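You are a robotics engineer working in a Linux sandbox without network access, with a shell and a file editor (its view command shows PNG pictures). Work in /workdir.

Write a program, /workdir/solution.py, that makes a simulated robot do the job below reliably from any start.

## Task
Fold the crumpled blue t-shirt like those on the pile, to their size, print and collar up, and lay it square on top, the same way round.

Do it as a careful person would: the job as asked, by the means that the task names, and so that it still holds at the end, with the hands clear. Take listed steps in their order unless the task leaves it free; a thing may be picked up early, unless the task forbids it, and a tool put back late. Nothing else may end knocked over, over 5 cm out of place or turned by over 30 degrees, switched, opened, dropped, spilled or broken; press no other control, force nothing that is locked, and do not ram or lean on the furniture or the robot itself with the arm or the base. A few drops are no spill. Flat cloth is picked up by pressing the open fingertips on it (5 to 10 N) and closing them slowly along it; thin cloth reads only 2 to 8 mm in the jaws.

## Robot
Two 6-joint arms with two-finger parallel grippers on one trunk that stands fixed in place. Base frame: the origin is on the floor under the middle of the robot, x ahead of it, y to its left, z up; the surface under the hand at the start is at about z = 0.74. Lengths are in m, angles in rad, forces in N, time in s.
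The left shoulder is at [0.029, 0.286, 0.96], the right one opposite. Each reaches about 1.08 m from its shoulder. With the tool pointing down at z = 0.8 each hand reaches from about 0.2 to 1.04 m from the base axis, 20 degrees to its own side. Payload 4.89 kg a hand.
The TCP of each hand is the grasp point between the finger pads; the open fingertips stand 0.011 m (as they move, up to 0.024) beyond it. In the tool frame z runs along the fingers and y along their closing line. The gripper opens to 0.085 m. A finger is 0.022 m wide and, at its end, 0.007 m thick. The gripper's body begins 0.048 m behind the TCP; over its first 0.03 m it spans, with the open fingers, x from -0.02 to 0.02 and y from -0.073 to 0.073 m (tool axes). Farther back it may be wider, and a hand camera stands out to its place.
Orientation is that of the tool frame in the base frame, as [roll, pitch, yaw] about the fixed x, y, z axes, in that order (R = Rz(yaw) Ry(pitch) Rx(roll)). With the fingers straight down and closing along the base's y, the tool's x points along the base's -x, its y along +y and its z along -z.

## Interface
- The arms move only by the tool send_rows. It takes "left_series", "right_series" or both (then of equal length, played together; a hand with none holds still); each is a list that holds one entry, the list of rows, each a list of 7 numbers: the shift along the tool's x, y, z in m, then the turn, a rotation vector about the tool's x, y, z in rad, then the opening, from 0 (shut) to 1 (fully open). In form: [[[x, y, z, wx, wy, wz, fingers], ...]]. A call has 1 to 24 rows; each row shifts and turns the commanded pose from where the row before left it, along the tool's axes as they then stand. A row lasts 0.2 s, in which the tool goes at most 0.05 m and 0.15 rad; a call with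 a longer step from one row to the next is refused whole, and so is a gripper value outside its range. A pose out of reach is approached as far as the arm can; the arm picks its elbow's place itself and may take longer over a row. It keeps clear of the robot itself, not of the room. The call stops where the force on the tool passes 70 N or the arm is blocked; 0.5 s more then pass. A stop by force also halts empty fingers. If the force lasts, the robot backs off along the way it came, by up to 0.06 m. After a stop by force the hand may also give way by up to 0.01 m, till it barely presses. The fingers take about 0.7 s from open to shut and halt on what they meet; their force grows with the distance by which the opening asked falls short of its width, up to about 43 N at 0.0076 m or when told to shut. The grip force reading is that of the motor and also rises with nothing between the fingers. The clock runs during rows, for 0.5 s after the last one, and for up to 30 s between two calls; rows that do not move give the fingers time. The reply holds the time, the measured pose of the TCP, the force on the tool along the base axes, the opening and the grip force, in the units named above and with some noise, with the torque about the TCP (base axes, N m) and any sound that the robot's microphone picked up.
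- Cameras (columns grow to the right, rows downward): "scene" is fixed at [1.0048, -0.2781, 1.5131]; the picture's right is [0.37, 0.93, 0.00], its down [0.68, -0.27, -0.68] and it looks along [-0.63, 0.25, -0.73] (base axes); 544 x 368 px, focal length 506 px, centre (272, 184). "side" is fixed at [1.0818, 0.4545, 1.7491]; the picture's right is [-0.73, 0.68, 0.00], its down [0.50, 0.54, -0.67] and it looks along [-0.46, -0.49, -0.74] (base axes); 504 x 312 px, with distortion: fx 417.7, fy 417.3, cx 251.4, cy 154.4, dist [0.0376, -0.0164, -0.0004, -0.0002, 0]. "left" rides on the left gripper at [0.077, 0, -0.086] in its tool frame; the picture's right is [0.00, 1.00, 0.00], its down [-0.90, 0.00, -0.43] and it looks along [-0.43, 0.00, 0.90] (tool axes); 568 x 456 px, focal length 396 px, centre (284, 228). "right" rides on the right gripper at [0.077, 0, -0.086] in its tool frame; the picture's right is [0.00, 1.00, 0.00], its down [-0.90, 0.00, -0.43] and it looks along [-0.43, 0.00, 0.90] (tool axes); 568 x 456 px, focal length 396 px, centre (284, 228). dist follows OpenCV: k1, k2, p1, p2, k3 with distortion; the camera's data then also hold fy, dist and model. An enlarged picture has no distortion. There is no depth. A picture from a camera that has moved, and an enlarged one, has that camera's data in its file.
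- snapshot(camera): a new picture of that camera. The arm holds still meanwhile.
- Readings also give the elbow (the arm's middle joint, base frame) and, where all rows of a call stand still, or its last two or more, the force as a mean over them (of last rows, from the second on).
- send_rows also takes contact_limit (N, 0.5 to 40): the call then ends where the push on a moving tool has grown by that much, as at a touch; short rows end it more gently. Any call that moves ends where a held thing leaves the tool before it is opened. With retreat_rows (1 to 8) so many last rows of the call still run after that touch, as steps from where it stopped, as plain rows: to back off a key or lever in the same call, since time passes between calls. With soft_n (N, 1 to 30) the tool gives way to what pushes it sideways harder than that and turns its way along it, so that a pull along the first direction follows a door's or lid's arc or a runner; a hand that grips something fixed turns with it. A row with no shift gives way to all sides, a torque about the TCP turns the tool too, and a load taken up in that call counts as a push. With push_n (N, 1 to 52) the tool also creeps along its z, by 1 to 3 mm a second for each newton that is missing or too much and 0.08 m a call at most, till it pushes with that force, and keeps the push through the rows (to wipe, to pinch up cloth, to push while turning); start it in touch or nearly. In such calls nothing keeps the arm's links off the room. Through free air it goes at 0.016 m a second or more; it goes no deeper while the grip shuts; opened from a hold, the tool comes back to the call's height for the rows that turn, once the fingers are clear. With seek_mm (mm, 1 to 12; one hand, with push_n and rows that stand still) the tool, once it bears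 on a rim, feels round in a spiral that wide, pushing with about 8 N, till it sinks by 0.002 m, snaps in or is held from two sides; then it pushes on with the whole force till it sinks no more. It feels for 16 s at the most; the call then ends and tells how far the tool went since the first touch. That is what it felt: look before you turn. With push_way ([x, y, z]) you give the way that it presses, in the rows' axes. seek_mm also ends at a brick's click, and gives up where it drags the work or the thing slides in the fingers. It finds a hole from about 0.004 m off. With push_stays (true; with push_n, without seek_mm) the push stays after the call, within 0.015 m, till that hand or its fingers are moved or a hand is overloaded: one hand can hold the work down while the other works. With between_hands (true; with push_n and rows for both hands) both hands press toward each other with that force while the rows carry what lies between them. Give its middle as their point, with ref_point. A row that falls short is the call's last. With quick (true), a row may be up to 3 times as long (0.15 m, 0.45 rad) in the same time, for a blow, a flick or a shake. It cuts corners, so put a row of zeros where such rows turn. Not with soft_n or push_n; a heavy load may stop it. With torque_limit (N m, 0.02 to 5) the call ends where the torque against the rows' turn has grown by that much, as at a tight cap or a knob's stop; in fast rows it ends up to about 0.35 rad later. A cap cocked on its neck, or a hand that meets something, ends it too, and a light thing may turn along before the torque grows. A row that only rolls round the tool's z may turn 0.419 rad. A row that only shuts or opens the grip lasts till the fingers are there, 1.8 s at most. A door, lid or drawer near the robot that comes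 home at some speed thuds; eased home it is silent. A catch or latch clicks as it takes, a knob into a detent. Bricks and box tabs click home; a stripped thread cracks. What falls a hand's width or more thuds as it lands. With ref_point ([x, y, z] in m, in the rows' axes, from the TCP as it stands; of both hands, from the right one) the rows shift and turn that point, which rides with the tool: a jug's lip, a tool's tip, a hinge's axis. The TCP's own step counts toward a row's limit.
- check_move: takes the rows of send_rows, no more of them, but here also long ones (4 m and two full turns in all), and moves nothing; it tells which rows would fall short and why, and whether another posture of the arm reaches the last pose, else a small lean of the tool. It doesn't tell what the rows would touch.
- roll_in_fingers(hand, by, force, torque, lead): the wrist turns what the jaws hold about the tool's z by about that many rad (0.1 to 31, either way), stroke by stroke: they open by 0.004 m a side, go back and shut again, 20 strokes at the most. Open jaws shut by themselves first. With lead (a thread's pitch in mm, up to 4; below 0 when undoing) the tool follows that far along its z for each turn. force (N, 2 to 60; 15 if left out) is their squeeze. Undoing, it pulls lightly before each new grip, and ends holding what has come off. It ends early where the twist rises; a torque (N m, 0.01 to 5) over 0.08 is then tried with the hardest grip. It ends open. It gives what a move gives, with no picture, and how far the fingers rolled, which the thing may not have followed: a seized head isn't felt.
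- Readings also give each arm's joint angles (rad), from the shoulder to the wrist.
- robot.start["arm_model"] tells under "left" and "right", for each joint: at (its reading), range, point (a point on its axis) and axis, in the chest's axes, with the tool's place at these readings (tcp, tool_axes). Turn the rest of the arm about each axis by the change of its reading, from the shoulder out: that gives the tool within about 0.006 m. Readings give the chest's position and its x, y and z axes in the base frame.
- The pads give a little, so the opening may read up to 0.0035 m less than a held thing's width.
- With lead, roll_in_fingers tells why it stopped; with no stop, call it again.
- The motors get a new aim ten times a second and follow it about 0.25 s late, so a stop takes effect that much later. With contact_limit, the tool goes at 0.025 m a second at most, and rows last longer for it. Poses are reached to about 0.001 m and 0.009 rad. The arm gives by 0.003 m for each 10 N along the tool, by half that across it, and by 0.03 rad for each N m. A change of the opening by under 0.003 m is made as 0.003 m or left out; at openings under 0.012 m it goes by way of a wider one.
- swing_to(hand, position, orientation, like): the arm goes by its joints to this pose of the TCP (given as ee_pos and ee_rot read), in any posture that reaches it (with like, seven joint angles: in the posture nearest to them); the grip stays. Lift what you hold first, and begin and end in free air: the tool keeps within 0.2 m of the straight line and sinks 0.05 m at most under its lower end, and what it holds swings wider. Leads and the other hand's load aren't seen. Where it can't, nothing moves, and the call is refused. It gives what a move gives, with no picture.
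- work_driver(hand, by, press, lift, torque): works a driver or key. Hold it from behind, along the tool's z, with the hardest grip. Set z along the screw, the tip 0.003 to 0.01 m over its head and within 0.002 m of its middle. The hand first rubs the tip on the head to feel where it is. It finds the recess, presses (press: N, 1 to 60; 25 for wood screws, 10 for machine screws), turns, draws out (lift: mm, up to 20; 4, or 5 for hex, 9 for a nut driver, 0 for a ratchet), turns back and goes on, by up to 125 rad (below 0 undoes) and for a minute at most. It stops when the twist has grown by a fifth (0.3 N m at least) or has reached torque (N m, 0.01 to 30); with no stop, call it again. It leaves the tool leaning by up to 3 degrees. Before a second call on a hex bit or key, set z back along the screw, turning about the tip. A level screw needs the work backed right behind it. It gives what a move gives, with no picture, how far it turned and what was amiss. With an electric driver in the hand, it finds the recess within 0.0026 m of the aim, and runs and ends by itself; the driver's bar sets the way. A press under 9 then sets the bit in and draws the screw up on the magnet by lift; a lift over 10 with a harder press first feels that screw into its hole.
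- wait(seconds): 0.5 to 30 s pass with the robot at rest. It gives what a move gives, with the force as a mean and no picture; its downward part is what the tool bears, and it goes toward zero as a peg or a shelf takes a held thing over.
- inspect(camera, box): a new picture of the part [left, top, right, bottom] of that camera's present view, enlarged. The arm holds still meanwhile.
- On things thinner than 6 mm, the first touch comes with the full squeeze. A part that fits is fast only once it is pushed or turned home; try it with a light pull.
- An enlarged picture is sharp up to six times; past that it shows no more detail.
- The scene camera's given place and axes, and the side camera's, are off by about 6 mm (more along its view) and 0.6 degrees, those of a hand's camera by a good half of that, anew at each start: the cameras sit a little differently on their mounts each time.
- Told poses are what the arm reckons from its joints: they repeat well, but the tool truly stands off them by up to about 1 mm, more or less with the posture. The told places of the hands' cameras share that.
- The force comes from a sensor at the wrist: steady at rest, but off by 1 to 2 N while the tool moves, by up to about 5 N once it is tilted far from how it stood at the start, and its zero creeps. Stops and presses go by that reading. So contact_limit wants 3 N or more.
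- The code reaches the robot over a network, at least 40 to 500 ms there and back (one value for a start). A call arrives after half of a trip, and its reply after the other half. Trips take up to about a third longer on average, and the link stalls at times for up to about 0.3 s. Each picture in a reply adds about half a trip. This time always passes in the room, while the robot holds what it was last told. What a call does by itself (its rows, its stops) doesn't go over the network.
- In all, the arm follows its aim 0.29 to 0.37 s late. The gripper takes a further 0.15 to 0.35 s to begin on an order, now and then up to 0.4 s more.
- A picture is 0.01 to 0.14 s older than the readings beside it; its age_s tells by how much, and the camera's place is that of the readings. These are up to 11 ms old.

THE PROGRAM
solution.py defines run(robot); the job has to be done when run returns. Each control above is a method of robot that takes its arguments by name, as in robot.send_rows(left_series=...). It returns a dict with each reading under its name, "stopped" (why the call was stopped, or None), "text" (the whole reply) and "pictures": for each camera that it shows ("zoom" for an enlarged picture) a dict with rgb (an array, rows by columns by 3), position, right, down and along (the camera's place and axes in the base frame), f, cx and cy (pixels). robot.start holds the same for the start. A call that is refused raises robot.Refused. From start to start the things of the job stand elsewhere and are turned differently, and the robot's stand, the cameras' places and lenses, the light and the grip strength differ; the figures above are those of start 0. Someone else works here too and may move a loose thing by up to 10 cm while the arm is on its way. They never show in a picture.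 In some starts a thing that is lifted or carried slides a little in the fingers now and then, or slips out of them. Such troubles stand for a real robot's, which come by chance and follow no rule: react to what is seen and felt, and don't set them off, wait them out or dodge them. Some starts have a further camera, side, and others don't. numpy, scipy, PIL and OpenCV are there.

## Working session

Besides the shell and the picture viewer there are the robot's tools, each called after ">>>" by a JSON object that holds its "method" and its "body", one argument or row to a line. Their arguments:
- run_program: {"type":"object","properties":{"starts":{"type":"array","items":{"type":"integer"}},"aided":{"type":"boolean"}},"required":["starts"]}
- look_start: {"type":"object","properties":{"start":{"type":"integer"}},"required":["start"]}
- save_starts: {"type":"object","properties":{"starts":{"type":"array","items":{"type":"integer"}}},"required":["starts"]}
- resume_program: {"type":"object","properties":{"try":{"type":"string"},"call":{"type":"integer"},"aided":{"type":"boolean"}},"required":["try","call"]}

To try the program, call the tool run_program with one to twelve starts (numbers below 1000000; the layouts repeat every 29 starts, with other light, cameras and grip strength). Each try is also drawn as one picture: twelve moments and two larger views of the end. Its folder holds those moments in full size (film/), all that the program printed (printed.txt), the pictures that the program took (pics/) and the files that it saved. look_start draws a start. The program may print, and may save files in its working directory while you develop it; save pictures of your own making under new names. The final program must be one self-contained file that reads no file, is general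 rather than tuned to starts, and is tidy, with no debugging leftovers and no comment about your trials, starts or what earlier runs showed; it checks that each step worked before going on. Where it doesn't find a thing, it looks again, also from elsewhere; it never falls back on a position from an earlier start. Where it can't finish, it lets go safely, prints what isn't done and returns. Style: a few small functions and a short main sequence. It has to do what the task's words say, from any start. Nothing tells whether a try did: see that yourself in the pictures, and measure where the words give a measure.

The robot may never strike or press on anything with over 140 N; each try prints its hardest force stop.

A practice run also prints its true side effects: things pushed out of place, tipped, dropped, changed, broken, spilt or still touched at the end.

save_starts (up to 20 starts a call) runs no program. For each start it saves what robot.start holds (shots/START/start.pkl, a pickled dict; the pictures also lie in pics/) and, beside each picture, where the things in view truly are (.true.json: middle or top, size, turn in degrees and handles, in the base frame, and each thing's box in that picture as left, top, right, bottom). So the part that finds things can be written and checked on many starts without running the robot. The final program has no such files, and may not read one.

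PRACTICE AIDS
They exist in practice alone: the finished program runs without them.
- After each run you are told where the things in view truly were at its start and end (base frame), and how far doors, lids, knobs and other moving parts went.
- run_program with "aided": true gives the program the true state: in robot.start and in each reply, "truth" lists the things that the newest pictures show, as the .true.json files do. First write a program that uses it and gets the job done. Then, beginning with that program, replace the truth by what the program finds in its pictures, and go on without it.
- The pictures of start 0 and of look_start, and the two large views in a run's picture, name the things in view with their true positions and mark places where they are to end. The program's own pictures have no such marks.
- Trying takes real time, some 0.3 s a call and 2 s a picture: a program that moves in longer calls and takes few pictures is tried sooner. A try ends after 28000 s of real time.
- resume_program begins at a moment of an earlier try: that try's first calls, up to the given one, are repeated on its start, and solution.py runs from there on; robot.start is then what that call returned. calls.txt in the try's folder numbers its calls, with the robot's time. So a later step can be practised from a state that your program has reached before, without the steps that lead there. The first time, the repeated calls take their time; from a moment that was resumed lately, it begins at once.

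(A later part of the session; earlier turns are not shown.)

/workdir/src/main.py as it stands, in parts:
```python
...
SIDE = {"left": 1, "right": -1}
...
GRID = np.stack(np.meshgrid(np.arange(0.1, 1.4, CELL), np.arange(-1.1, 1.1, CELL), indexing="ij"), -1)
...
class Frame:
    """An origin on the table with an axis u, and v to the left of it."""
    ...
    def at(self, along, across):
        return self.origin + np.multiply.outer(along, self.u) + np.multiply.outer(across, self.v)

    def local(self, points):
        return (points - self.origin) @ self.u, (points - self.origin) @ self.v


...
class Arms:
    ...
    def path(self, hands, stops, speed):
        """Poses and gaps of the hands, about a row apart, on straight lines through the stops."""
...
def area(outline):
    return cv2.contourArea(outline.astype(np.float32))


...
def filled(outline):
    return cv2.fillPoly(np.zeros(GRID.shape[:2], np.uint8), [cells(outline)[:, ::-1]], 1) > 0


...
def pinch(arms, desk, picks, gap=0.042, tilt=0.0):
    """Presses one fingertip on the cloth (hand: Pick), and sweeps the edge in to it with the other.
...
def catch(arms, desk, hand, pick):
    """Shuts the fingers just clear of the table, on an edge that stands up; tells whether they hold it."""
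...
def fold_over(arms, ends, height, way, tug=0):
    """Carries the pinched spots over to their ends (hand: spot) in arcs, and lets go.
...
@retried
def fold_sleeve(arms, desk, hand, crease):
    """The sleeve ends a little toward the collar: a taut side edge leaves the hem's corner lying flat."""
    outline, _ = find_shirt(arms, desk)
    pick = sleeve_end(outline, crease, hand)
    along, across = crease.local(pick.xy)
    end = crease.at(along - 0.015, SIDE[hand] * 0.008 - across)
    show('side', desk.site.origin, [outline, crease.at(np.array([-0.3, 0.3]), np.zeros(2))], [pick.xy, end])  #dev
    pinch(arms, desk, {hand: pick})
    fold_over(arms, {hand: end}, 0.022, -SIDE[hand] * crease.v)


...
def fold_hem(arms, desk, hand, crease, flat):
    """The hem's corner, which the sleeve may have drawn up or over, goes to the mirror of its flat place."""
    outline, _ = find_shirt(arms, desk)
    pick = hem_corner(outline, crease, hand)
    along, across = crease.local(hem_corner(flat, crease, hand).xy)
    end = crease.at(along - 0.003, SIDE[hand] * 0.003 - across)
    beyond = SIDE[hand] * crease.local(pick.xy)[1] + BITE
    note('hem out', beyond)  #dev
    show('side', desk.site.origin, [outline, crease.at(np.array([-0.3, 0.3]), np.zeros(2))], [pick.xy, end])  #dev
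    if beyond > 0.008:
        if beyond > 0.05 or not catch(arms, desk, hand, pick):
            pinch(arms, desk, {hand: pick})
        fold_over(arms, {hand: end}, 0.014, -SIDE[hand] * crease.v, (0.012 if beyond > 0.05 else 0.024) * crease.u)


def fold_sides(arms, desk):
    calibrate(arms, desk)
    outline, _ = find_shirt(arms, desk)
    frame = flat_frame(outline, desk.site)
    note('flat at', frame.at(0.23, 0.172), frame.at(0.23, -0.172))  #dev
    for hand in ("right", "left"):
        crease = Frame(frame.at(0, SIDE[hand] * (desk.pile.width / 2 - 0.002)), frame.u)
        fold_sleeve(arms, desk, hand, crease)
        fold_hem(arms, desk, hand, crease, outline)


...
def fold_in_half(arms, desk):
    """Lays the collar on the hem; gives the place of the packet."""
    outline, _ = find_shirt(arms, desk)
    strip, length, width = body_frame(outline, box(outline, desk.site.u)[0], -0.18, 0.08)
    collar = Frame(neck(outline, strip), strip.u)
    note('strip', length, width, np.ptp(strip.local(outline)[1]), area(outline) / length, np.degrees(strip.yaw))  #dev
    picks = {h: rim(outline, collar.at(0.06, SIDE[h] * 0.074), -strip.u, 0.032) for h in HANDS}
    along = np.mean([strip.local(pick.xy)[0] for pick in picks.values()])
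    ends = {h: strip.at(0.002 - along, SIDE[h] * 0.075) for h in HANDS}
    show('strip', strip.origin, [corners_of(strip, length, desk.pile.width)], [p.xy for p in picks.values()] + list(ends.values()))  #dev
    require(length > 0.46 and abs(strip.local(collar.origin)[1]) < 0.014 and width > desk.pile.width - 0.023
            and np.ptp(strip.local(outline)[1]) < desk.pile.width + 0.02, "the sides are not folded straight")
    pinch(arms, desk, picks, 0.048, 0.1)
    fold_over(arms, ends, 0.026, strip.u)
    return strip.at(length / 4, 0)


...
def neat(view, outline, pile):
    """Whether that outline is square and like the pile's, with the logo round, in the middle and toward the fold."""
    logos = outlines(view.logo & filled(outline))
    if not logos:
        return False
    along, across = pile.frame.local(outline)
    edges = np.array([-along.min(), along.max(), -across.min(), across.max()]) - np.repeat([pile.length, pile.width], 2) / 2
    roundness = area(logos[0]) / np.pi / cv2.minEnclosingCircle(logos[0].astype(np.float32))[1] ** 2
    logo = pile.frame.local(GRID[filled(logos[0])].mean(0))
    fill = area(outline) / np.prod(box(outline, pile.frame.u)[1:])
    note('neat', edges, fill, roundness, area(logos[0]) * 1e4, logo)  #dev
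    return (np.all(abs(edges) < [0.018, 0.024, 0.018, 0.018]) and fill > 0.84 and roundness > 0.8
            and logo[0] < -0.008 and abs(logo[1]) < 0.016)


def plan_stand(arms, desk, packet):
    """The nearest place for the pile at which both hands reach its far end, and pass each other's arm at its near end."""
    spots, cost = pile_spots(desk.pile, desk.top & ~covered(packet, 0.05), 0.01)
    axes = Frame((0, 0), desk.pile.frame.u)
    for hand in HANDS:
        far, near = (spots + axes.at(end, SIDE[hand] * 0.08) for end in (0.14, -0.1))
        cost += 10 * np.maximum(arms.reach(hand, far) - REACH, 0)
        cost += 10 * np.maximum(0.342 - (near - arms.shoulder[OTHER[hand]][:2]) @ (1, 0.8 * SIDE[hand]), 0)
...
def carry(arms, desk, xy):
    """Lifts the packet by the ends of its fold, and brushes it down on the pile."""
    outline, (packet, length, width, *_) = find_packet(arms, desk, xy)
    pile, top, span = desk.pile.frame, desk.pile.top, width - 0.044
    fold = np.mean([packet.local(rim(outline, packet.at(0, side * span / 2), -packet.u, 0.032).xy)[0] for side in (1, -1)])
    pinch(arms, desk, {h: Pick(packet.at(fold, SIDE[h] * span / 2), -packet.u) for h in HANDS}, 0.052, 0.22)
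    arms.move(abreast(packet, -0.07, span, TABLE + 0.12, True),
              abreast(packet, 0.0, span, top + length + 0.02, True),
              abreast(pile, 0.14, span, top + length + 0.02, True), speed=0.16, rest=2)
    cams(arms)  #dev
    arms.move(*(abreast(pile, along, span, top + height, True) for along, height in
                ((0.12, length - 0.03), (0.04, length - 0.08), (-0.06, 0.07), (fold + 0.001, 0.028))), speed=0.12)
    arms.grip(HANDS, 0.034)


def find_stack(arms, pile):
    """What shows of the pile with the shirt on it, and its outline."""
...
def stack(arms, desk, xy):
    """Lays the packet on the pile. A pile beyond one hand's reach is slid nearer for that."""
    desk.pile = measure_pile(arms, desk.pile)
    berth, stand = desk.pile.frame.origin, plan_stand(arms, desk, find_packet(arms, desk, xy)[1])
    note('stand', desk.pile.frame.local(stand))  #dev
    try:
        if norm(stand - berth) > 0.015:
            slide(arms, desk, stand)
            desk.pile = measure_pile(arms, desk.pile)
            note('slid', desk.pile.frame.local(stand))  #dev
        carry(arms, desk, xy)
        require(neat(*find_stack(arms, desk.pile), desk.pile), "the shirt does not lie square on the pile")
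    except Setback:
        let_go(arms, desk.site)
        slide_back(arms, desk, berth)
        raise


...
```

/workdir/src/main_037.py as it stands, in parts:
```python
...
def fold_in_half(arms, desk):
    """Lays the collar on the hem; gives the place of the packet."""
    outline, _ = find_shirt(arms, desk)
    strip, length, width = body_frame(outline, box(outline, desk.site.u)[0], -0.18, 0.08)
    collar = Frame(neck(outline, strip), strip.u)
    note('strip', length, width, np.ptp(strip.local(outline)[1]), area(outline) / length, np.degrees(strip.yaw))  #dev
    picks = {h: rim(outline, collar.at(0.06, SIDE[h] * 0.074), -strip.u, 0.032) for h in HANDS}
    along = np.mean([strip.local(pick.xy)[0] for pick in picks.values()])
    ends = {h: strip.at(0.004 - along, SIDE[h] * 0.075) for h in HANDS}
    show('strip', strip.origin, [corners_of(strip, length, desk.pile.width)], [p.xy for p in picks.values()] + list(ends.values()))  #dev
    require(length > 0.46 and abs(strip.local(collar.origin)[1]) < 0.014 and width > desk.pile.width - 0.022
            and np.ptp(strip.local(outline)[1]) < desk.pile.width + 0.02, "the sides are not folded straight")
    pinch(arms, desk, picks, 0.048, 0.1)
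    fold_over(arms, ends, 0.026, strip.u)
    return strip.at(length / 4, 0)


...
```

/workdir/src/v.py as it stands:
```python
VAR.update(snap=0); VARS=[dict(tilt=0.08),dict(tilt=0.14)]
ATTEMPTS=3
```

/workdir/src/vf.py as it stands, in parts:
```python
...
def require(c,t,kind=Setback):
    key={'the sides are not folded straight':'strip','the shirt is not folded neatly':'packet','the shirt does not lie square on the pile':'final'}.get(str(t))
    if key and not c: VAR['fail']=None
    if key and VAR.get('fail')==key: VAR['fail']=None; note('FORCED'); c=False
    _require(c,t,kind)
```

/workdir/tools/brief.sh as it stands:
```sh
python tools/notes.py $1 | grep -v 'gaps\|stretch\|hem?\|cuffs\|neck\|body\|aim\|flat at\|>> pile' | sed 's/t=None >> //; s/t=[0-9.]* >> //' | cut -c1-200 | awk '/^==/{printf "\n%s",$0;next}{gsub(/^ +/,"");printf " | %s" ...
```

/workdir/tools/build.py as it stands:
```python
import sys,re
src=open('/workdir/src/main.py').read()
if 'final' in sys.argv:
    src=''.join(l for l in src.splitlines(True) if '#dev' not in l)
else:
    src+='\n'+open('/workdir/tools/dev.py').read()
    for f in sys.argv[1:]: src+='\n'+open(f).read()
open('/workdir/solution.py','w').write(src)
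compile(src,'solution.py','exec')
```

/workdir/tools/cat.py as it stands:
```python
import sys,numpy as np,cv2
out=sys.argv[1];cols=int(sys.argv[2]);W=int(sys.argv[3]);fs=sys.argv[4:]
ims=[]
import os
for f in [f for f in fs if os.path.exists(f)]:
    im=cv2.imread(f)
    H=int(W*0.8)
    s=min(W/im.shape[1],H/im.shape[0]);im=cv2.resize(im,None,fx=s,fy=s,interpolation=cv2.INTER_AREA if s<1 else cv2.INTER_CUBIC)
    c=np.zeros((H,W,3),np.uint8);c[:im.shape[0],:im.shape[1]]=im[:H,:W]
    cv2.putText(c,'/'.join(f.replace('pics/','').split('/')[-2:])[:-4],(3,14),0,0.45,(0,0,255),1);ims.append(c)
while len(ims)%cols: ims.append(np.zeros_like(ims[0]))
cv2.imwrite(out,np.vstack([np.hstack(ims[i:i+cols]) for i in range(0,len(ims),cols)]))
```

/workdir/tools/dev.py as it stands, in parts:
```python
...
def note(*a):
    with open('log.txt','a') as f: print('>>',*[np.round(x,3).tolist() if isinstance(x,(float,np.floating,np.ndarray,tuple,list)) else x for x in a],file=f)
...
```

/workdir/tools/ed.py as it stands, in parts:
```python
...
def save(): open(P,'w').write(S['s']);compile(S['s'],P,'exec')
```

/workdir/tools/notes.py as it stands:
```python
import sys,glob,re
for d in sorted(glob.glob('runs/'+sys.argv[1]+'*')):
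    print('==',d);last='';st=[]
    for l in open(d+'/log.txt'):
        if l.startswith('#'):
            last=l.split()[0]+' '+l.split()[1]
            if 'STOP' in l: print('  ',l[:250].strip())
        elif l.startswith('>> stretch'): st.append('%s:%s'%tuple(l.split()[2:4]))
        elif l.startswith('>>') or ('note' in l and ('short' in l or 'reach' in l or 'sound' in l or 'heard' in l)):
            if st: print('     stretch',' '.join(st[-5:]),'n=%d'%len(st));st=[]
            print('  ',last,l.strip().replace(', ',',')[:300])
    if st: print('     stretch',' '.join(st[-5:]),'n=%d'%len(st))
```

```bash
cd /workdir && cat > /tmp/e.py <<'E'
import sys;sys.path.insert(0,'tools');from ed import *
rep('''def fold_sleeve(arms, desk, hand, crease):
    """The sleeve ends a little toward the collar: a taut side edge leaves the hem's corner lying flat."""
''','''def fold_sleeve(arms, desk, hand, crease, shift):
    """Lays the sleeve over the crease; shifted toward the collar, it draws the side edge taut."""
''')
rep("end = crease.at(along - 0.015, SIDE[hand] * 0.008 - across)","end = crease.at(along - shift, SIDE[hand] * 0.008 - across)")
rep('''    for hand in ("right", "left"):
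        crease = Frame(frame.at(0, SIDE[hand] * (desk.pile.width / 2 - 0.002)), frame.u)
        fold_sleeve(arms, desk, hand, crease)''','''    for hand, shift in (("right", 0), ("left", 0.015)):
        crease = Frame(frame.at(0, SIDE[hand] * (desk.pile.width / 2 - 0.004)), frame.u)
        fold_sleeve(arms, desk, hand, crease, shift)''')
rep('''    end = crease.at(along - 0.003, SIDE[hand] * 0.003 - across)
''','''    end = crease.at(along - 0.007, SIDE[hand] * 0.003 - across)
''')
rep('''    if beyond > 0.008:
        if beyond > 0.05 or not catch(arms, desk, hand, pick):
            pinch(arms, desk, {hand: pick})
        fold_over(arms, {hand: end}, 0.014, -SIDE[hand] * crease.v, (0.012 if beyond > 0.05 else 0.024) * crease.u)
''','''    if beyond < 0.01:
        return
    if beyond < 0.04 and catch(arms, desk, hand, pick):
        end += 0.02 * SIDE[hand] * crease.v
    else:
        pinch(arms, desk, {hand: pick})
    fold_over(arms, {hand: end}, 0.014, -SIDE[hand] * crease.v, 0.014 * crease.u)
''')
rep("strip.at(0.002 - along","strip.at(0.004 - along")
rep("(fold + 0.001, 0.028)","(fold - 0.003, 0.028)")
rep('''fill > 0.84 and roundness > 0.8
            and logo[0] < -0.008 and abs(logo[1]) < 0.016)
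''','''fill > 0.84
            and roundness > 0.78 and area(logos[0]) > 0.0045 and logo[0] < -0.008 and abs(logo[1]) < 0.016)


def sticks_out(outline, frame):
    """Whether a tip stands far out from the bulk, on any side."""
    along, across = frame.local(GRID[filled(outline)])
    ways = np.array([along, -along, across, -across])
    note('tips', ways.max(1) - np.percentile(ways, 98, axis=1))  #dev
    return np.any(ways.max(1) - np.percentile(ways, 98, axis=1) > 0.018)
''')
rep('''        require(neat(*find_stack(arms, desk.pile), desk.pile), "the shirt does not lie square on the pile")
''','''        view, outline = find_stack(arms, desk.pile)
        require(neat(view, outline, desk.pile), "the shirt does not lie square on the pile")
        require(not sticks_out(outline, desk.pile.frame), "a corner of the shirt sticks out")
''')
save()
E
python /tmp/e.py && python tools/build.py src/v.py; python - <<'E'
used=set(range(0,51))|set(range(52,91))|{92,93,95,101,102,109,117,124,130,138}|set(range(146,158))|{159}
for L in (1,3,4,6,7,8,11,12,13,14,18,22): print(L,[s for s in range(L,260,29) if s not in used][:3])
E
```

```text
1 [175, 204, 233]
3 [119, 177, 206]
4 [91, 120, 178]
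6 [122, 180, 209]
7 [94, 123, 181]
8 [182, 211, 240]
11 [98, 127, 185]
12 [99, 128, 186]
13 [100, 129, 158]
14 [188, 217, 246]
18 [105, 134, 163]
22 [51, 167, 196]
```

```bash
cd /workdir && sed -i 's/end += 0.02 \* SIDE/end += 0.018 * SIDE/' src/main.py && sed -i 's/ATTEMPTS=3/ATTEMPTS=4/' src/v.py && python tools/build.py src/v.py && cp src/main.py src/main_045.py
```

```text
(no output)
```

>>> {"method": "run_program", "body": {
  "starts": [175,119,91,122,94,182,98,99,100,188,105,51]
}}

```text
start 175: the program ran to its end; ended at 289 s after 121 calls; force stops 0; side effects: none; picture: runs/045_start175/film.png
truly, at the start (base frame, m): blue t-shirt middle [0.74, 0.055, 0.766], its own corners (two of the hem, then the upper outer ends) [[0.683, 0.041, 0.746], [0.716, 0.083, 0.742], [0.745, 0.021, 0.741], [0.76, 0.2, 0.747]], the middle of its top edge [0.786, 0.088, 0.742], 21% lying open; folded blue t-shirt middle [0.811, -0.243, 0.771], turned -104.0 degrees; folded blue t-shirt middle [0.807, -0.254, 0.75], turned -106.0 degrees
truly, at the end (base frame, m): blue t-shirt middle [0.799, -0.23, 0.794], its own corners (two of the hem, then the upper outer ends) [[0.904, -0.237, 0.795], [0.905, -0.322, 0.792], [0.799, -0.255, 0.786], [0.822, -0.214, 0.791]], the middle of its top edge [0.908, -0.261, 0.795], 29% lying open

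start 119: the program ran to its end; ended at 218 s after 98 calls; force stops 0; side effects: none; picture: runs/045_start119/film.png
truly, at the start (base frame, m): blue t-shirt middle [0.562, 0.18, 0.766], its own corners (two of the hem, then the upper outer ends) [[0.504, 0.168, 0.746], [0.538, 0.209, 0.742], [0.566, 0.146, 0.741], [0.588, 0.324, 0.747]], the middle of its top edge [0.609, 0.211, 0.742], 20% lying open; folded blue t-shirt middle [0.678, -0.175, 0.771], turned -64.0 degrees; folded blue t-shirt middle [0.68, -0.183, 0.75], turned -67.0 degrees
truly, at the end (base frame, m): blue t-shirt middle [0.66, -0.182, 0.795], its own corners (two of the hem, then the upper outer ends) [[0.765, -0.099, 0.795], [0.8, -0.153, 0.792], [0.67, -0.185, 0.792], [0.557, -0.137, 0.791]], the middle of its top edge [0.762, -0.138, 0.795], 29% lying open

start 91: the program ran to its end; ended at 259 s after 110 calls; force stops 0; side effects: none; picture: runs/045_start91/film.png
truly, at the start (base frame, m): blue t-shirt middle [0.645, -0.037, 0.766], its own corners (two of the hem, then the upper outer ends) [[0.585, -0.035, 0.746], [0.629, -0.004, 0.742], [0.64, -0.072, 0.741], [0.704, 0.096, 0.747]], the middle of its top edge [0.697, -0.019, 0.742], 20% lying open; folded blue t-shirt middle [0.675, -0.423, 0.771], turned -106.0 degrees; folded blue t-shirt middle [0.671, -0.432, 0.75], turned -109.0 degrees
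truly, at the end (base frame, m): blue t-shirt middle [0.681, -0.414, 0.794], its own corners (two of the hem, then the upper outer ends) [[0.757, -0.429, 0.805], [0.789, -0.497, 0.788], [0.714, -0.402, 0.803], [0.724, -0.352, 0.791]], the middle of its top edge [0.791, -0.449, 0.793], 28% lying open

start 122: the program ran to its end; ended at 261 s after 114 calls; force stops 0; side effects: none; picture: runs/045_start122/film.png
truly, at the start (base frame, m): blue t-shirt middle [0.716, -0.032, 0.766], its own corners (two of the hem, then the upper outer ends) [[0.656, -0.035, 0.746], [0.697, 0.0, 0.742], [0.713, -0.067, 0.741], [0.765, 0.105, 0.747]], the middle of its top edge [0.767, -0.01, 0.742], 20% lying open; folded blue t-shirt middle [0.839, -0.382, 0.771], turned -114.0 degrees; folded blue t-shirt middle [0.834, -0.383, 0.75], turned -117.0 degrees
truly, at the end (base frame, m): blue t-shirt middle [0.83, -0.389, 0.794], its own corners (two of the hem, then the upper outer ends) [[0.935, -0.419, 0.797], [0.916, -0.499, 0.791], [0.877, -0.393, 0.789], [0.876, -0.317, 0.795]], the middle of its top edge [0.924, -0.45, 0.792], 28% lying open

start 94: the program ran to its end; ended at 226 s after 98 calls; force stops 0; side effects: none; picture: runs/045_start94/film.png
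truly, at the start (base frame, m): blue t-shirt middle [0.572, 0.017, 0.766], its own corners (two of the hem, then the upper outer ends) [[0.52, -0.011, 0.746], [0.542, 0.038, 0.742], [0.585, -0.015, 0.741], [0.557, 0.163, 0.747]], the middle of its top edge [0.609, 0.06, 0.742], 21% lying open; folded blue t-shirt middle [0.695, -0.347, 0.771], turned -61.0 degrees; folded blue t-shirt middle [0.698, -0.355, 0.75], turned -63.0 degrees
truly, at the end (base frame, m): blue t-shirt middle [0.683, -0.356, 0.794], its own corners (two of the hem, then the upper outer ends) [[0.774, -0.293, 0.792], [0.839, -0.368, 0.79], [0.699, -0.319, 0.794], [0.647, -0.269, 0.794]], the middle of its top edge [0.784, -0.307, 0.791], 29% lying open

start 182: the program ran to its end; ended at 309 s after 132 calls; force stops 0; side effects: none; picture: runs/045_start182/film.png
truly, at the start (base frame, m): blue t-shirt middle [0.711, 0.141, 0.766], its own corners (two of the hem, then the upper outer ends) [[0.659, 0.11, 0.746], [0.679, 0.16, 0.742], [0.725, 0.109, 0.741], [0.69, 0.285, 0.747]], the middle of its top edge [0.745, 0.184, 0.742], 20% lying open; folded blue t-shirt middle [0.733, -0.336, 0.771], turned -114.0 degrees; folded blue t-shirt middle [0.728, -0.338, 0.75], turned -117.0 degrees
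truly, at the end (base frame, m): blue t-shirt middle [0.711, -0.335, 0.795], its own corners (two of the hem, then the upper outer ends) [[0.802, -0.367, 0.798], [0.802, -0.433, 0.794], [0.726, -0.323, 0.805], [0.785, -0.296, 0.791]], the middle of its top edge [0.809, -0.4, 0.792], 27% lying open

start 98: the program ran to its end; ended at 620 s after 240 calls; force stops 0; side effects: none; picture: runs/045_start98/film.png
truly, at the start (base frame, m): blue t-shirt middle [0.621, -0.065, 0.766], its own corners (two of the hem, then the upper outer ends) [[0.562, -0.066, 0.746], [0.604, -0.032, 0.742], [0.618, -0.1, 0.741], [0.674, 0.071, 0.747]], the middle of its top edge [0.673, -0.045, 0.742], 20% lying open; folded blue t-shirt middle [0.665, -0.344, 0.771], turned -101.0 degrees; folded blue t-shirt middle [0.662, -0.358, 0.75], turned -103.0 degrees
truly, at the end (base frame, m): blue t-shirt middle [0.657, -0.343, 0.793], its own corners (two of the hem, then the upper outer ends) [[0.79, -0.329, 0.791], [0.764, -0.433, 0.798], [0.659, -0.414, 0.792], [0.664, -0.335, 0.786]], the middle of its top edge [0.77, -0.352, 0.793], 29% lying open
a corner of the shirt sticks out

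start 99: the program ran to its end; ended at 830 s after 351 calls; force stops 0; side effects: none; picture: runs/045_start99/film.png
truly, at the start (base frame, m): blue t-shirt middle [0.528, 0.049, 0.766], its own corners (two of the hem, then the upper outer ends) [[0.47, 0.035, 0.746], [0.504, 0.077, 0.742], [0.533, 0.015, 0.741], [0.55, 0.194, 0.747]], the middle of its top edge [0.574, 0.081, 0.742], 20% lying open; folded blue t-shirt middle [0.544, -0.306, 0.771], turned -78.0 degrees; folded blue t-shirt middle [0.546, -0.307, 0.75], turned -81.0 degrees
truly, at the end (base frame, m): blue t-shirt middle [0.605, 0.127, 0.745], its own corners (two of the hem, then the upper outer ends) [[0.859, -0.048, 0.742], [0.853, 0.286, 0.742], [0.54, 0.319, 0.741], [0.545, -0.056, 0.742]], the middle of its top edge [0.383, 0.132, 0.742], 90% lying open; folded blue t-shirt middle [0.544, -0.306, 0.771], turned -78.0 degrees; folded blue t-shirt middle [0.546, -0.307, 0.75], turned -81.0 degrees
the shirt does not lie square on the pile
the shirt is not folded neatly
the fingers missed the cloth
the fingers missed the cloth
the fingers missed the cloth
the shirt lies face up
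not done: the shirt does not lie neatly folded on the pile

start 100: the program ran to its end; ended at 669 s after 318 calls; force stops 0; side effects: none; picture: runs/045_start100/film.png
truly, at the start (base frame, m): blue t-shirt middle [0.546, 0.04, 0.766], its own corners (two of the hem, then the upper outer ends) [[0.5, 0.001, 0.746], [0.511, 0.054, 0.742], [0.565, 0.011, 0.741], [0.501, 0.179, 0.747]], the middle of its top edge [0.573, 0.088, 0.742], 20% lying open; folded blue t-shirt middle [0.548, -0.422, 0.771], turned -107.0 degrees; folded blue t-shirt middle [0.544, -0.43, 0.75], turned -110.0 degrees
truly, at the end (base frame, m): blue t-shirt middle [0.493, 0.057, 0.751], its own corners (two of the hem, then the upper outer ends) [[0.472, 0.295, 0.742], [0.598, 0.192, 0.746], [0.518, -0.121, 0.744], [0.616, 0.122, 0.75]], the middle of its top edge [0.511, -0.109, 0.753], 41% lying open; folded blue t-shirt middle [0.548, -0.422, 0.771], turned -107.0 degrees; folded blue t-shirt middle [0.544, -0.43, 0.75], turned -110.0 degrees
the sides are not folded straight
the shirt lies face up
the shirt does not lie flat
the fingers missed the cloth
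the shirt does not lie flat
not done: the shirt does not lie neatly folded on the pile

start 188: the program ran to its end; ended at 278 s after 124 calls; force stops 0; side effects: none; picture: runs/045_start188/film.png
truly, at the start (base frame, m): blue t-shirt middle [0.649, 0.317, 0.766], its own corners (two of the hem, then the upper outer ends) [[0.589, 0.319, 0.746], [0.633, 0.35, 0.742], [0.644, 0.282, 0.741], [0.709, 0.45, 0.747]], the middle of its top edge [0.702, 0.335, 0.742], 20% lying open; folded blue t-shirt middle [0.67, -0.111, 0.771], turned -71.0 degrees; folded blue t-shirt middle [0.672, -0.114, 0.75], turned -73.0 degrees
truly, at the end (base frame, m): blue t-shirt middle [0.671, -0.1, 0.794], its own corners (two of the hem, then the upper outer ends) [[0.793, -0.045, 0.788], [0.806, -0.116, 0.796], [0.661, -0.148, 0.791], [0.596, -0.011, 0.79]], the middle of its top edge [0.781, -0.08, 0.788], 28% lying open

start 105: the program ran to its end; ended at 215 s after 99 calls; force stops 0; side effects: none; picture: runs/045_start105/film.png
truly, at the start (base frame, m): blue t-shirt middle [0.662, -0.042, 0.766], its own corners (two of the hem, then the upper outer ends) [[0.604, -0.056, 0.746], [0.637, -0.014, 0.742], [0.666, -0.076, 0.741], [0.681, 0.103, 0.747]], the middle of its top edge [0.707, -0.009, 0.742], 20% lying open; folded blue t-shirt middle [0.61, -0.28, 0.771], turned -96.0 degrees; folded blue t-shirt middle [0.607, -0.293, 0.75], turned -99.0 degrees
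truly, at the end (base frame, m): blue t-shirt middle [0.604, -0.282, 0.794], its own corners (two of the hem, then the upper outer ends) [[0.72, -0.264, 0.798], [0.712, -0.344, 0.794], [0.626, -0.292, 0.799], [0.639, -0.235, 0.79]], the middle of its top edge [0.719, -0.287, 0.797], 29% lying open

start 51: the program ran to its end; ended at 1288 s after 522 calls; force stops 0; side effects: none; picture: runs/045_start51/film.png
truly, at the start (base frame, m): blue t-shirt middle [0.843, 0.167, 0.766], its own corners (two of the hem, then the upper outer ends) [[0.787, 0.187, 0.746], [0.838, 0.204, 0.742], [0.828, 0.136, 0.741], [0.94, 0.276, 0.747]], the middle of its top edge [0.899, 0.168, 0.742], 20% lying open; folded blue t-shirt middle [0.616, -0.104, 0.771], turned -123.0 degrees; folded blue t-shirt middle [0.617, -0.107, 0.75], turned -125.0 degrees
truly, at the end (base frame, m): blue t-shirt middle [0.596, -0.265, 0.75], its own corners (two of the hem, then the upper outer ends) [[0.759, -0.108, 0.75], [0.872, -0.336, 0.75], [0.54, -0.419, 0.741], [0.481, -0.158, 0.741]], the middle of its top edge [0.386, -0.294, 0.742], 63% lying open
the sides are not folded straight
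the shirt is not folded neatly
the shirt does not lie square on the pile
the shirt does not lie flat
not done: the shirt does not lie neatly folded on the pile
```

```bash
cd /workdir && sh tools/brief.sh 045 | cut -c1-2600; python tools/t23.py 045
```

```text
== runs/045_start100 | >> layout 31922 {'snap': 0,'tilt': 0.08} | #7 site [0.62,0.06] 0.886 berth [0.0,0.0] [0.543,-0.421] | #11 aside [0.0,0.0] 0.0 | #42 misfit 0.0 0.0 | #57 hem out 0.059 | #71 hem out 0.062 | #78 strip 0.481 0.18 0.189 0.171 -3.13 | #78 SETBACK Setback('the sides are not folded straight') | #89 site [0.62,0.06] 0.886 berth [0.0,0.0] [0.542,-0.421] | #93 aside [0.0,0.0] 0.0 | #122 slant 0.304 0.005 0.022 | #136 slant 0.365 -0.019 0.017 | #162 misfit 4.16 0.0 | #162 SETBACK Setback('the shirt lies face up') | #173 site [0.62,0.06] 0.886 berth [0.0,0.0] [0.542,-0.42] | #177 aside [0.0,0.0] 0.0 | #211 slant 0.22 -0.012 0.002 | #224 slant 0.327 0.005 0.029 | #237 SETBACK Setback('the shirt does not lie flat') | #248 site [0.62,0.06] 0.886 berth [0.0,0.0] [0.543,-0.42] | #252 aside [0.0,0.0] 0.0 | #270 MISS | #287 slant 0.352 0.012 0.048 | #300 slant 0.354 0.014 0.055 | #314 SETBACK Setback('the shirt does not lie flat')
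== runs/045_start105 | >> layout 33002 {'snap': 0,'tilt': 0.08} | #7 site [0.69,0.14] 0.986 berth [0.0,0.0] [0.607,-0.283] | #11 aside [0.0,0.04] 0.0 | #42 misfit 0.0 0.0 | #57 hem out 0.061 | #71 hem out 0.071 | #78 strip 0.484 0.203 0.214 0.197 0.187 | #89 packet 0.236 0.212 0.216 0.937 | #89 neat [-0.002,-0.002,0.003,0.004] 0.919 0.82 52.1 [-0.029,-0.001] | #89 stand [0.0,0.0] | #91 packet 0.236 0.212 0.215 0.938 | #91 neat [-0.002,-0.002,0.003,0.003] 0.925 0.823 52.14 [-0.029,-0.0] | #99 neat [0.003,0.006,0.014,0.004] 0.881 0.872 55.1 [-0.027,0.0] | #99 tips [0.013,0.01,0.008,0.012]
== runs/045_start119 | >> layout 36463 {'snap': 0,'tilt': 0.14} | #7 site [0.66,0.21] 0.999 berth [0.0,0.0] [0.674,-0.184] | #11 aside [0.0,0.04] 0.0 | #42 misfit 0.0 0.0 | #57 hem out 0.066 | #71 hem out 0.083 | #78 strip 0.489 0.197 0.206 0.185 -0.969 | #89 packet 0.233 0.203 0.21 0.931 | #89 neat [-0.002,-0.002,0.001,0.003] 0.9 0.819 51.64 [-0.04,0.003] | #89 stand [0.0,0.0] | #91 packet 0.232 0.203 0.209 0.932 | #91 neat [-0.002,-0.002,0.001,0.002] 0.903 0.825 51.54 [-0.039,0.002] | #98 neat [0.004,0.01,0.008,0.005] 0.869 0.896 53.32 [-0.043,0.0] | #98 tips [0.016,0.011,0.009,0.01]
== runs/045_start122 | >> layout 31318 {'snap': 0,'tilt': 0.08} | #7 site [0.79,0.02] 1.023 berth [0.0,0.0] [0.831,-0.385] | #11 aside [0.0,0.05] 0.0 | #43 misfit 0.0 0.0 | #58 hem out 0.066 | #72 hem out 0.062 | #79 strip 0.479 0.196 0.204 0.182 -5.611 | #90 packet 0.239 0.196 0.206 0.918 | #90 neat [0.0,0.0,-0.001,-0.002] 0.892 0.834 54.72 [-0.034,0.005] | #90 stand [-0.19,0.01] | #98 slid [0.015,-0.008] | #100 packet 0.238 0.197 0.205 0.919 | #100 neat [0.002,0.002,-0.001,-0.003] 0.896 0.844 54.6 [-0.034,0.005] | #108 neat [0.004,0.011,0.009,0.001] 0.87 0.884 52.72 [-0.033,-0.0] | #108 tips [0.013,0.012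,0.009,0.01] | #114 back [-0.003,0.015] -31.139
== runs/045_start175 | >> layout 33157 {'snap': 0,'tilt': 0.14} | #7 site [0.78,0.0] 1.007 berth [0.04,-0.16] [0.796,-0.404] | #17 aside [0.02,0.02] 0.0 | #50 misfit 0.0 0.0 | #65 hem out 0.053 | #79 hem out 0.061 | #86 strip 0.487 0.201 0.21 0.193 -2.01 | #97 packet 0.242 0.203 0.212 0.917 | #97 neat [0.004,0.004,0.004,0.003] 0.88 0.899 59.32 [-0.035,0.003] | #97 stand [-0.16,0.04] | #105 slid [0.024,-0.008] | #107 packet 0.242 0.204 0.212 0.913 | #107 neat [0.003,0.003,0.003,0.004] 0.878 0.897 58.96 [-0.036,0.003] | #115 neat [0.001,0.001,0.01,0.016] 0.871 0.886 58.26 [-0.035,0.005] | #115 tips [0.011,0.009,0.012,0.012] | #121 back [0.002,-0.008] -15.803
== runs/045_start182 | >> layout 34661 {'snap': 0,'tilt': 0.14} | #7 site [0.79,0.0] 1.016 berth [0.08,-0.04] [0.783,-0.409] | #17 aside [0.01,0.03] 0.0 | #34 slant 0.342 0.008 0.132 | #61 misfit 0.0 0.0 | #76 hem out 0.055 | #90 hem out 0.058 | #97 strip 0.483 0.194 0.201 0.185 -1.944 | #108 packet 0.233 0.195 0.2 0.928 | #108 neat [-0.001,-0.001,-0.003,-0.002] 0.908 0.813 53.82 [-0.035,0.007] | #108 stand [-0.16,0.06] | #116 slid [0.019,-0.003] | #118 packet 0.233 0.196 0.201 0.928 | #118 neat [-0.003,-0.003,-0.003,-0.001] 0.908 0.816 54.2 [-0.035,0.007] | #126 neat [0.009,0.003,0.015,-0.004] 0.855 0.87 56.4 [-0.035,-0.001] | #126 tips [0.015,0.016,0.006,0.013] | #132 back [0.007,0.016] -28.61
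== runs/045_start188 | >> layout 36580 {'snap': 0,'tilt': 0.08} | #7 site [0.69,0.1] 0.966 berth [-0.04,-0.16] [0.677,-0.279] | #17 aside [0.0,0.04] 0.0 | #34 slant 0.293 0.031 0.09 | #61 misfit 0.0 0.0 | #76 hem out 0.065 | #90 hem out 0.068 | #97 strip 0.483 0.199 0.208 0.191 -1.967 | #108 packet 0.233 0.196 0.204 0.948 | #108 neat [0.001,0.001,0.0,-0.004] 0.927 0.811 48.6 [-0.036,-0.003] | #108 stand [0.0,0.0] | #110 packet 0.235 0.196 0.204 0.941 | #110 neat [0.001,0.001,0.001,-0.004] 0.917 0.798 48.48 [-0.037,-0.003] | #118 neat [0.004,0.013,0.004,0.002] 0.887 0.86 51.6 [-0.033,-0.004] | #118 tips [0.012,0.01,0.008,0.009] | #124 back [-0.016,-0.011] 8.653
== runs/045_start51 | >> layout 33610 {'snap': 0,'tilt': 0.08} | #7 site [0.65,-0.2] 0.985 berth [0.04,0.36] [0.845,0.178] | #18 aside [0.01,-0.02] 0.78 | #40 slant 0.337 0.0 0.045 | #56 slant 0.26 0.021 0.104 | #82 misfit 36.48 0.0 | #98 misfit 0.0 0.0 | #113 hem out 0.055 | #127 hem out 0.073 | #134 strip 0.471 0.186 0.204 0.178 -7.009 | #134 SETBACK Setback('the sides are not folded straight') | #145 site [0.65,-0.2] 0.985 berth [0.0,0.0] [0.849,0.181] | #149 aside [0.01,-0.02] 0.78 | #177 slant 0.323 -0.003 0.003 | #192 misfit 9.68 0.0 | #206 misfit 5.56 0.0 | #221 hem out 0.061 | #235 hem out 0.059 | #242 strip 0.472 0.203 0.225 0.195 -5.377 | #253 packet 0.244 0.222 0.239 0.889 | #253 neat [0.004,0.004,0.01,0.013] 0.858 0.819 42.7 [-0.039,-0.026] | #253 SETBACK Setback('the shirt is not folded neatly') | #264 site [0.65,-0.2] 0.985 berth [0.0,0.0] [0.849,0.181] | #266 loosen 4.4 | #273 aside [0.01,-0.02] 0.78 | #302 slant 0.299 -0.053 0.014 | #329 misfit 0.0 0.0 | #344 hem out 0.061 | #358 hem out 0.054 | #365 strip 0.474 0.2 0.207 0.191 2.423 | #376 packet 0.239 0.202 0.21 0.937 | #376 neat [0.002,0.002,-0.004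,-0.004] 0.908 0.801 46.04 [-0.05,-0.002] | #376 stand [0.0,0.0] | #378 packet 0.239 0.202 0.209 0.937 | #378 neat [0.001,0.001,-0.004,-0.004] 0.909 0.823 45.9 [-0.05,-0.002] | #386 neat [0.004,0.021,-0.002,0.002] 0.835 0.834 44.5 [-0.041,-0.001] | #386 SETBACK Setback('the shirt does not lie square on the pile') | #404 loosen 3.9 | #411 aside [0.01,-0.02] 0.78 | #440 slant 0.336 -0.005 0.001 | #455 misfit 62.16 0.0 | #469 misfit 17.72 0.0 | #483 misfit 19.68 0.0 | #496 misfit 6.84 0.0 | #511 misfit 9.32 0.0 | #511 SETBACK Setback('the shirt does not lie flat') | #522 back [0.0,0.0] -35.808
== runs/045_start91 | >> layout 33432 {'snap': 0,'tilt': 0.08} | #7 site [0.69,0.01] 0.927 berth [0.0,0.0] [0.674,-0.422] | #11 aside [0.0,0.01] 0.0 | #43 misfit 0.0 0.0 | #58 hem out 0.06 | #72 hem out 0.059 | #79 strip 0.477 0.196 0.205 0.188 -2.57 | #90 packet 0.236 0.198 0.203 0.932 | #90 neat [-0.0,-0.0,-0.003,-0.002] 0.913 0.878 52.68 [-0.036,0.003] | #90 stand [-0.09,-0.0] | #96 slid [0.01,-0.003] | #98 packet 0.234 0.198 0.203 0.936 | #98 neat [0.002,0.002,-0.002,-0.002] 0.917 0.874 52.6 [-0.037,0.003] | #106 neat [0.004,0.008,0.009,0.004] 0.891 0.877 54.98 [-0.031,0.002] | #106 tips [0.013,0.008,0.008,0.01] | #110 back [-0.01,-0.004] -13.393
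== runs/045_start94 | >> layout 33603 {'snap': 0,'tilt': 0.14} | #7 site [0.69,0.04] 0.94 berth [0.0,0.0] [0.692,-0.35] | #11 aside [0.0,0.05] 0.0 | #42 misfit 0.0 0.0 | #57 hem out 0.064 | #71 hem out 0.051 | #78 strip 0.476 0.198 0.207 0.191 -2.942 | #89 packet 0.238 0.205 0.208 0.94 | #89 neat [-0.0,-0.0,0.001,-0.0] 0.934 0.839 53.14 [-0.039,0.003] | #89 stand [0.0,0.0] | #91 packet 0.238 0.205 0.208 0.939 | #91 neat [-0.0,-0.0,0.001,-0.0] 0.934 0.851 52.9 [-0.039,0.003] | #98 neat [0.003,-0.0,0.013,0.004] 0.872 0.899 53.7 [-0.039,0.001] | #98 tips [0.015,0.009,0.009,0.012]
== runs/045_start98 | >> layout 32210 {'snap': 0,'tilt': 0.08} | #7 site [0.68,0.09] 0.953 berth [0.0,0.0] [0.653,-0.346] | #11 aside [0.0,0.04] 0.0 | #30 slant 0.258 -0.071 -0.004 | #57 misfit 0.0 0.0 | #72 hem out 0.066 | #86 hem out 0.059 | #93 strip 0.479 0.194 0.204 0.192 -2.719 | #104 packet 0.232 0.196 0.202 0.94 | #104 neat [-0.003,-0.003,-0.002,-0.003] 0.925 0.899 53.48 [-0.034,0.001] | #104 stand [0.0,0.0] | #106 packet 0.232 0.196 0.201 0.941 | #106 neat [-0.003,-0.003,-0.002,-0.004] 0.92 0.895 53.28 [-0.033,0.001] | #114 neat [0.004,0.017,-0.002,0.006] 0.86 0.904 54.92 [-0.034,0.001] | #114 tips [0.024,0.01,0.011,0.008] | #114 SETBACK Setback('a corner of the shirt sticks out') | #132 loosen 4.7 | #140 aside [0.0,0.04] 0.0 | #169 slant 0.33 -0.009 0.002 | #183 misfit 0.0 0.0 | #198 hem out 0.067 | #212 hem out 0.063 | #219 strip 0.48 0.199 0.215 0.195 2.486 | #230 packet 0.236 0.201 0.207 0.941 | #230 neat [-0.0,-0.0,0.001,0.0] 0.923 0.862 52.74 [-0.03,0.001] | #230 stand [0.0,0.0] | #232 packet 0.236 0.201 0.207 0.941 | #232 neat [-0.0,-0.0,0.0,0.0] 0.923 0.862 52.78 [-0.03,0.001] | #240 neat [0.004,0.01,0.012,0.012] 0.875 0.898 55.02 [-0.031,0.007] | #240 tips [0.016,0.01,0.009,0.013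]
== runs/045_start99 | >> layout 33690 {'snap': 0,'tilt': 0.08} | #7 site [0.62,0.12] 0.916 berth [0.0,0.0] [0.54,-0.312] | #11 aside [0.0,0.01] 0.0 | #44 misfit 0.0 0.0 | #59 hem out 0.066 | #73 hem out 0.067 | #80 strip 0.484 0.201 0.206 0.195 -1.226 | #91 packet 0.234 0.206 0.21 0.955 | #91 neat [-0.003,-0.003,0.002,0.001] 0.937 0.894 54.16 [-0.038,0.005] | #91 stand [0.0,0.0] | #93 packet 0.234 0.206 0.212 0.957 | #93 neat [-0.003,-0.003,0.002,0.002] 0.933 0.894 54.16 [-0.038,0.005] | #101 neat [0.004,0.003,0.021,0.005] 0.86 0.886 49.58 [-0.037,0.003] | #101 SETBACK Setback('the shirt does not lie square on the pile') | #119 loosen 7.6 | #127 aside [0.0,0.01] 0.0 | #156 slant 0.36 -0.012 0.018 | #183 misfit 0.92 0.0 | #198 hem out 0.063 | #212 hem out 0.067 | #219 strip 0.468 0.187 0.206 0.18 6.152 | #230 packet 0.238 0.185 0.214 0.944 | #230 neat [-0.001,-0.001,0.001,0.006] 0.824 0.772 46.68 [-0.047,0.0] | #230 SETBACK Setback('the shirt is not folded neatly') | #241 site [0.62,0.12] 0.916 berth [0.0,0.0] [0.539,-0.313] | #243 loosen 8.8 | #250 aside [0.0,0.01] 0.0 | #258 MISS | #263 MISS | #268 SETBACK Missed('the fingers missed the cloth') | #283 site [0.62,0.12] 0.916 berth [0.0,0.0] [0.539,-0.313] | #285 loosen 18.1 | #292 aside [0.0,0.01] 0.0 | #321 slant 0.382 -0.059 -0.002 | #347 misfit 0.0 0.0 | #347 SETBACK Setback('the shirt lies face up')
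045_start105/125_right.png [10 13 12  9] [5 9 8 5] [2 5 5 4]  [0.003, 0.006, 0.014, 0.004] 0.881 0.872 55.1 [-0.027, 0.0]
045_start119/126_right.png [11 16 10  9] [ 7 15  6  5] [4 6 4 2]  [0.004, 0.01, 0.008, 0.005] 0.869 0.896 53.32 [-0.043, 0.0]
045_start122/137_right.png [12 13 10  9] [8 9 6 4] [5 4 2 2]  [0.004, 0.011, 0.009, 0.001] 0.87 0.884 52.72 [-0.033, -0.0]
045_start175/146_right.png [ 8 11 12 12] [4 6 9 9] [1 3 4 4]  [0.001, 0.001, 0.01, 0.016] 0.871 0.886 58.26 [-0.035, 0.005]
045_start182/157_right.png [16 15 13  6] [13 13 10  2] [11  4  9  1]  [0.009, 0.003, 0.015, -0.004] 0.855 0.87 56.4 [-0.035, -0.001]
045_start188/148_right.png [10 13  9  8] [6 9 6 3] [3 5 4 1]  [0.004, 0.013, 0.004, 0.002] 0.887 0.86 51.6 [-0.033, -0.004]
045_start51/439_left.png [14 23  7 11] [10 22  2  9] [ 6 19  1  5]  [0.004, 0.021, -0.002, 0.002] 0.835 0.834 44.5 [-0.041, -0.001]
045_start91/136_right.png [ 8 12 10  8] [4 7 6 4] [2 5 3 1]  [0.004, 0.008, 0.009, 0.004] 0.891 0.877 54.98 [-0.031, 0.002]
045_start94/126_right.png [ 9 15 12  9] [ 5 12  9  6] [2 7 5 1]  [0.003, -0.0, 0.013, 0.004] 0.872 0.899 53.7 [-0.039, 0.001]
045_start98/147_right.png [10 24  8 11] [ 5 24  5  8] [ 3 15  3  5]  [0.004, 0.017, -0.002, 0.006] 0.86 0.904 54.92 [-0.034, 0.001]
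045_start98/287_right.png [10 16 13  9] [ 6 13  9  5] [2 8 6 2]  [0.004, 0.01, 0.012, 0.012] 0.875 0.898 55.02 [-0.031, 0.007]
045_start99/129_right.png [11 11 14 10] [ 7  7 11  6] [3 2 7 3]  [0.004, 0.003, 0.021, 0.005] 0.86 0.886 49.58 [-0.037, 0.003]
```

View /workdir/view/a.png

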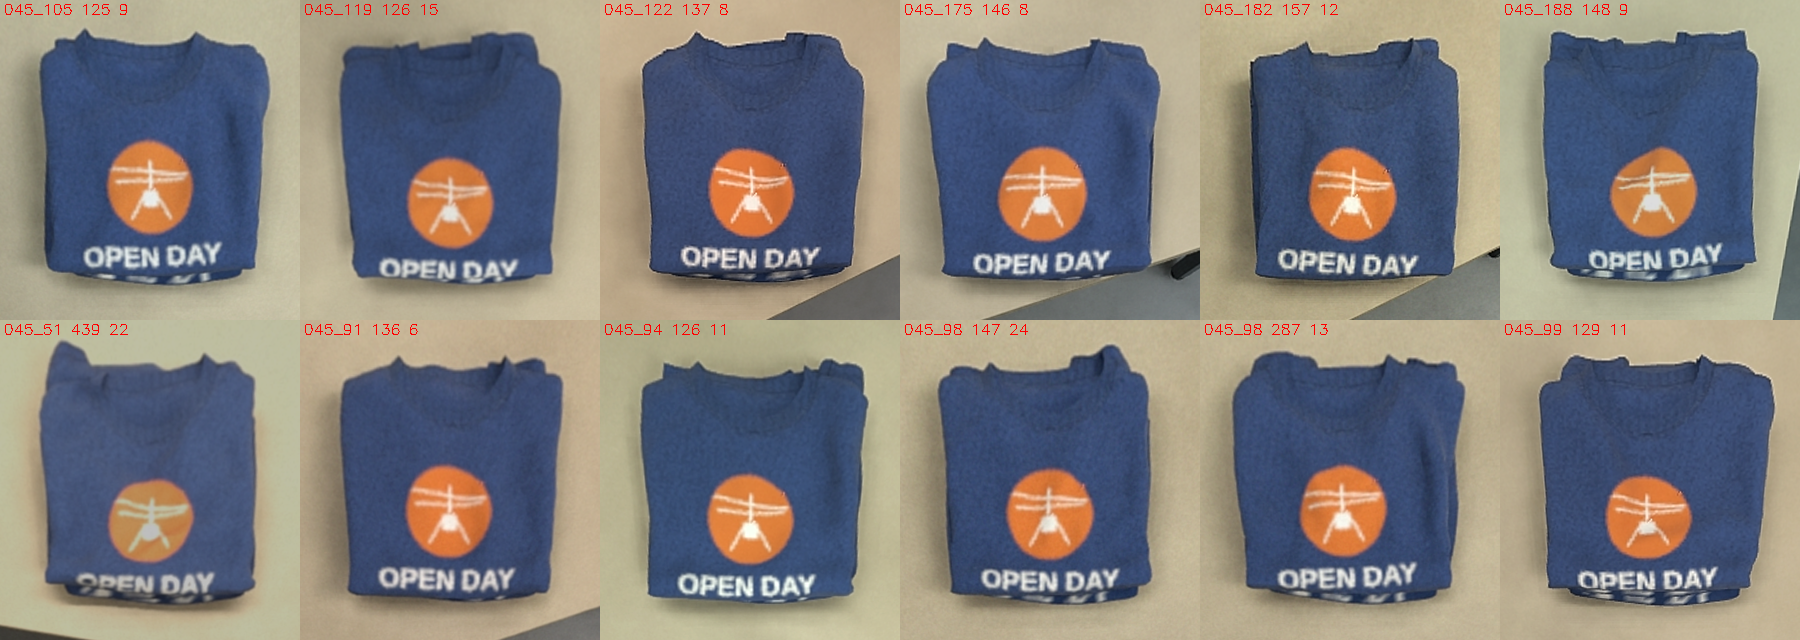

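```bash
cd /workdir && ls runs/045_start100/d*.png | xargs -n1 basename | tr '\n' ' '; python tools/cat.py view/a.png 6 320 $(ls runs/045_start100/d*.png | grep -v pile)
```

```text
d01_pile.png d02_heap.png d03_tail.png d04_hem.png d05_flat.png d06_side.png d07_side.png d08_side.png d09_side.png d10_strip.png d11_pile.png d12_heap.png d13_tail.png d14_tail.png d15_triangle.png d16_triangle.png d17_hem.png d18_flat.png d19_pile.png d20_heap.png d21_tail.png d22_tail.png d23_triangle.png d24_triangle.png d25_pile.png d26_heap.png d27_tail.png d28_tail.png d29_tail.png d30_triangle.png d31_triangle.png 
```

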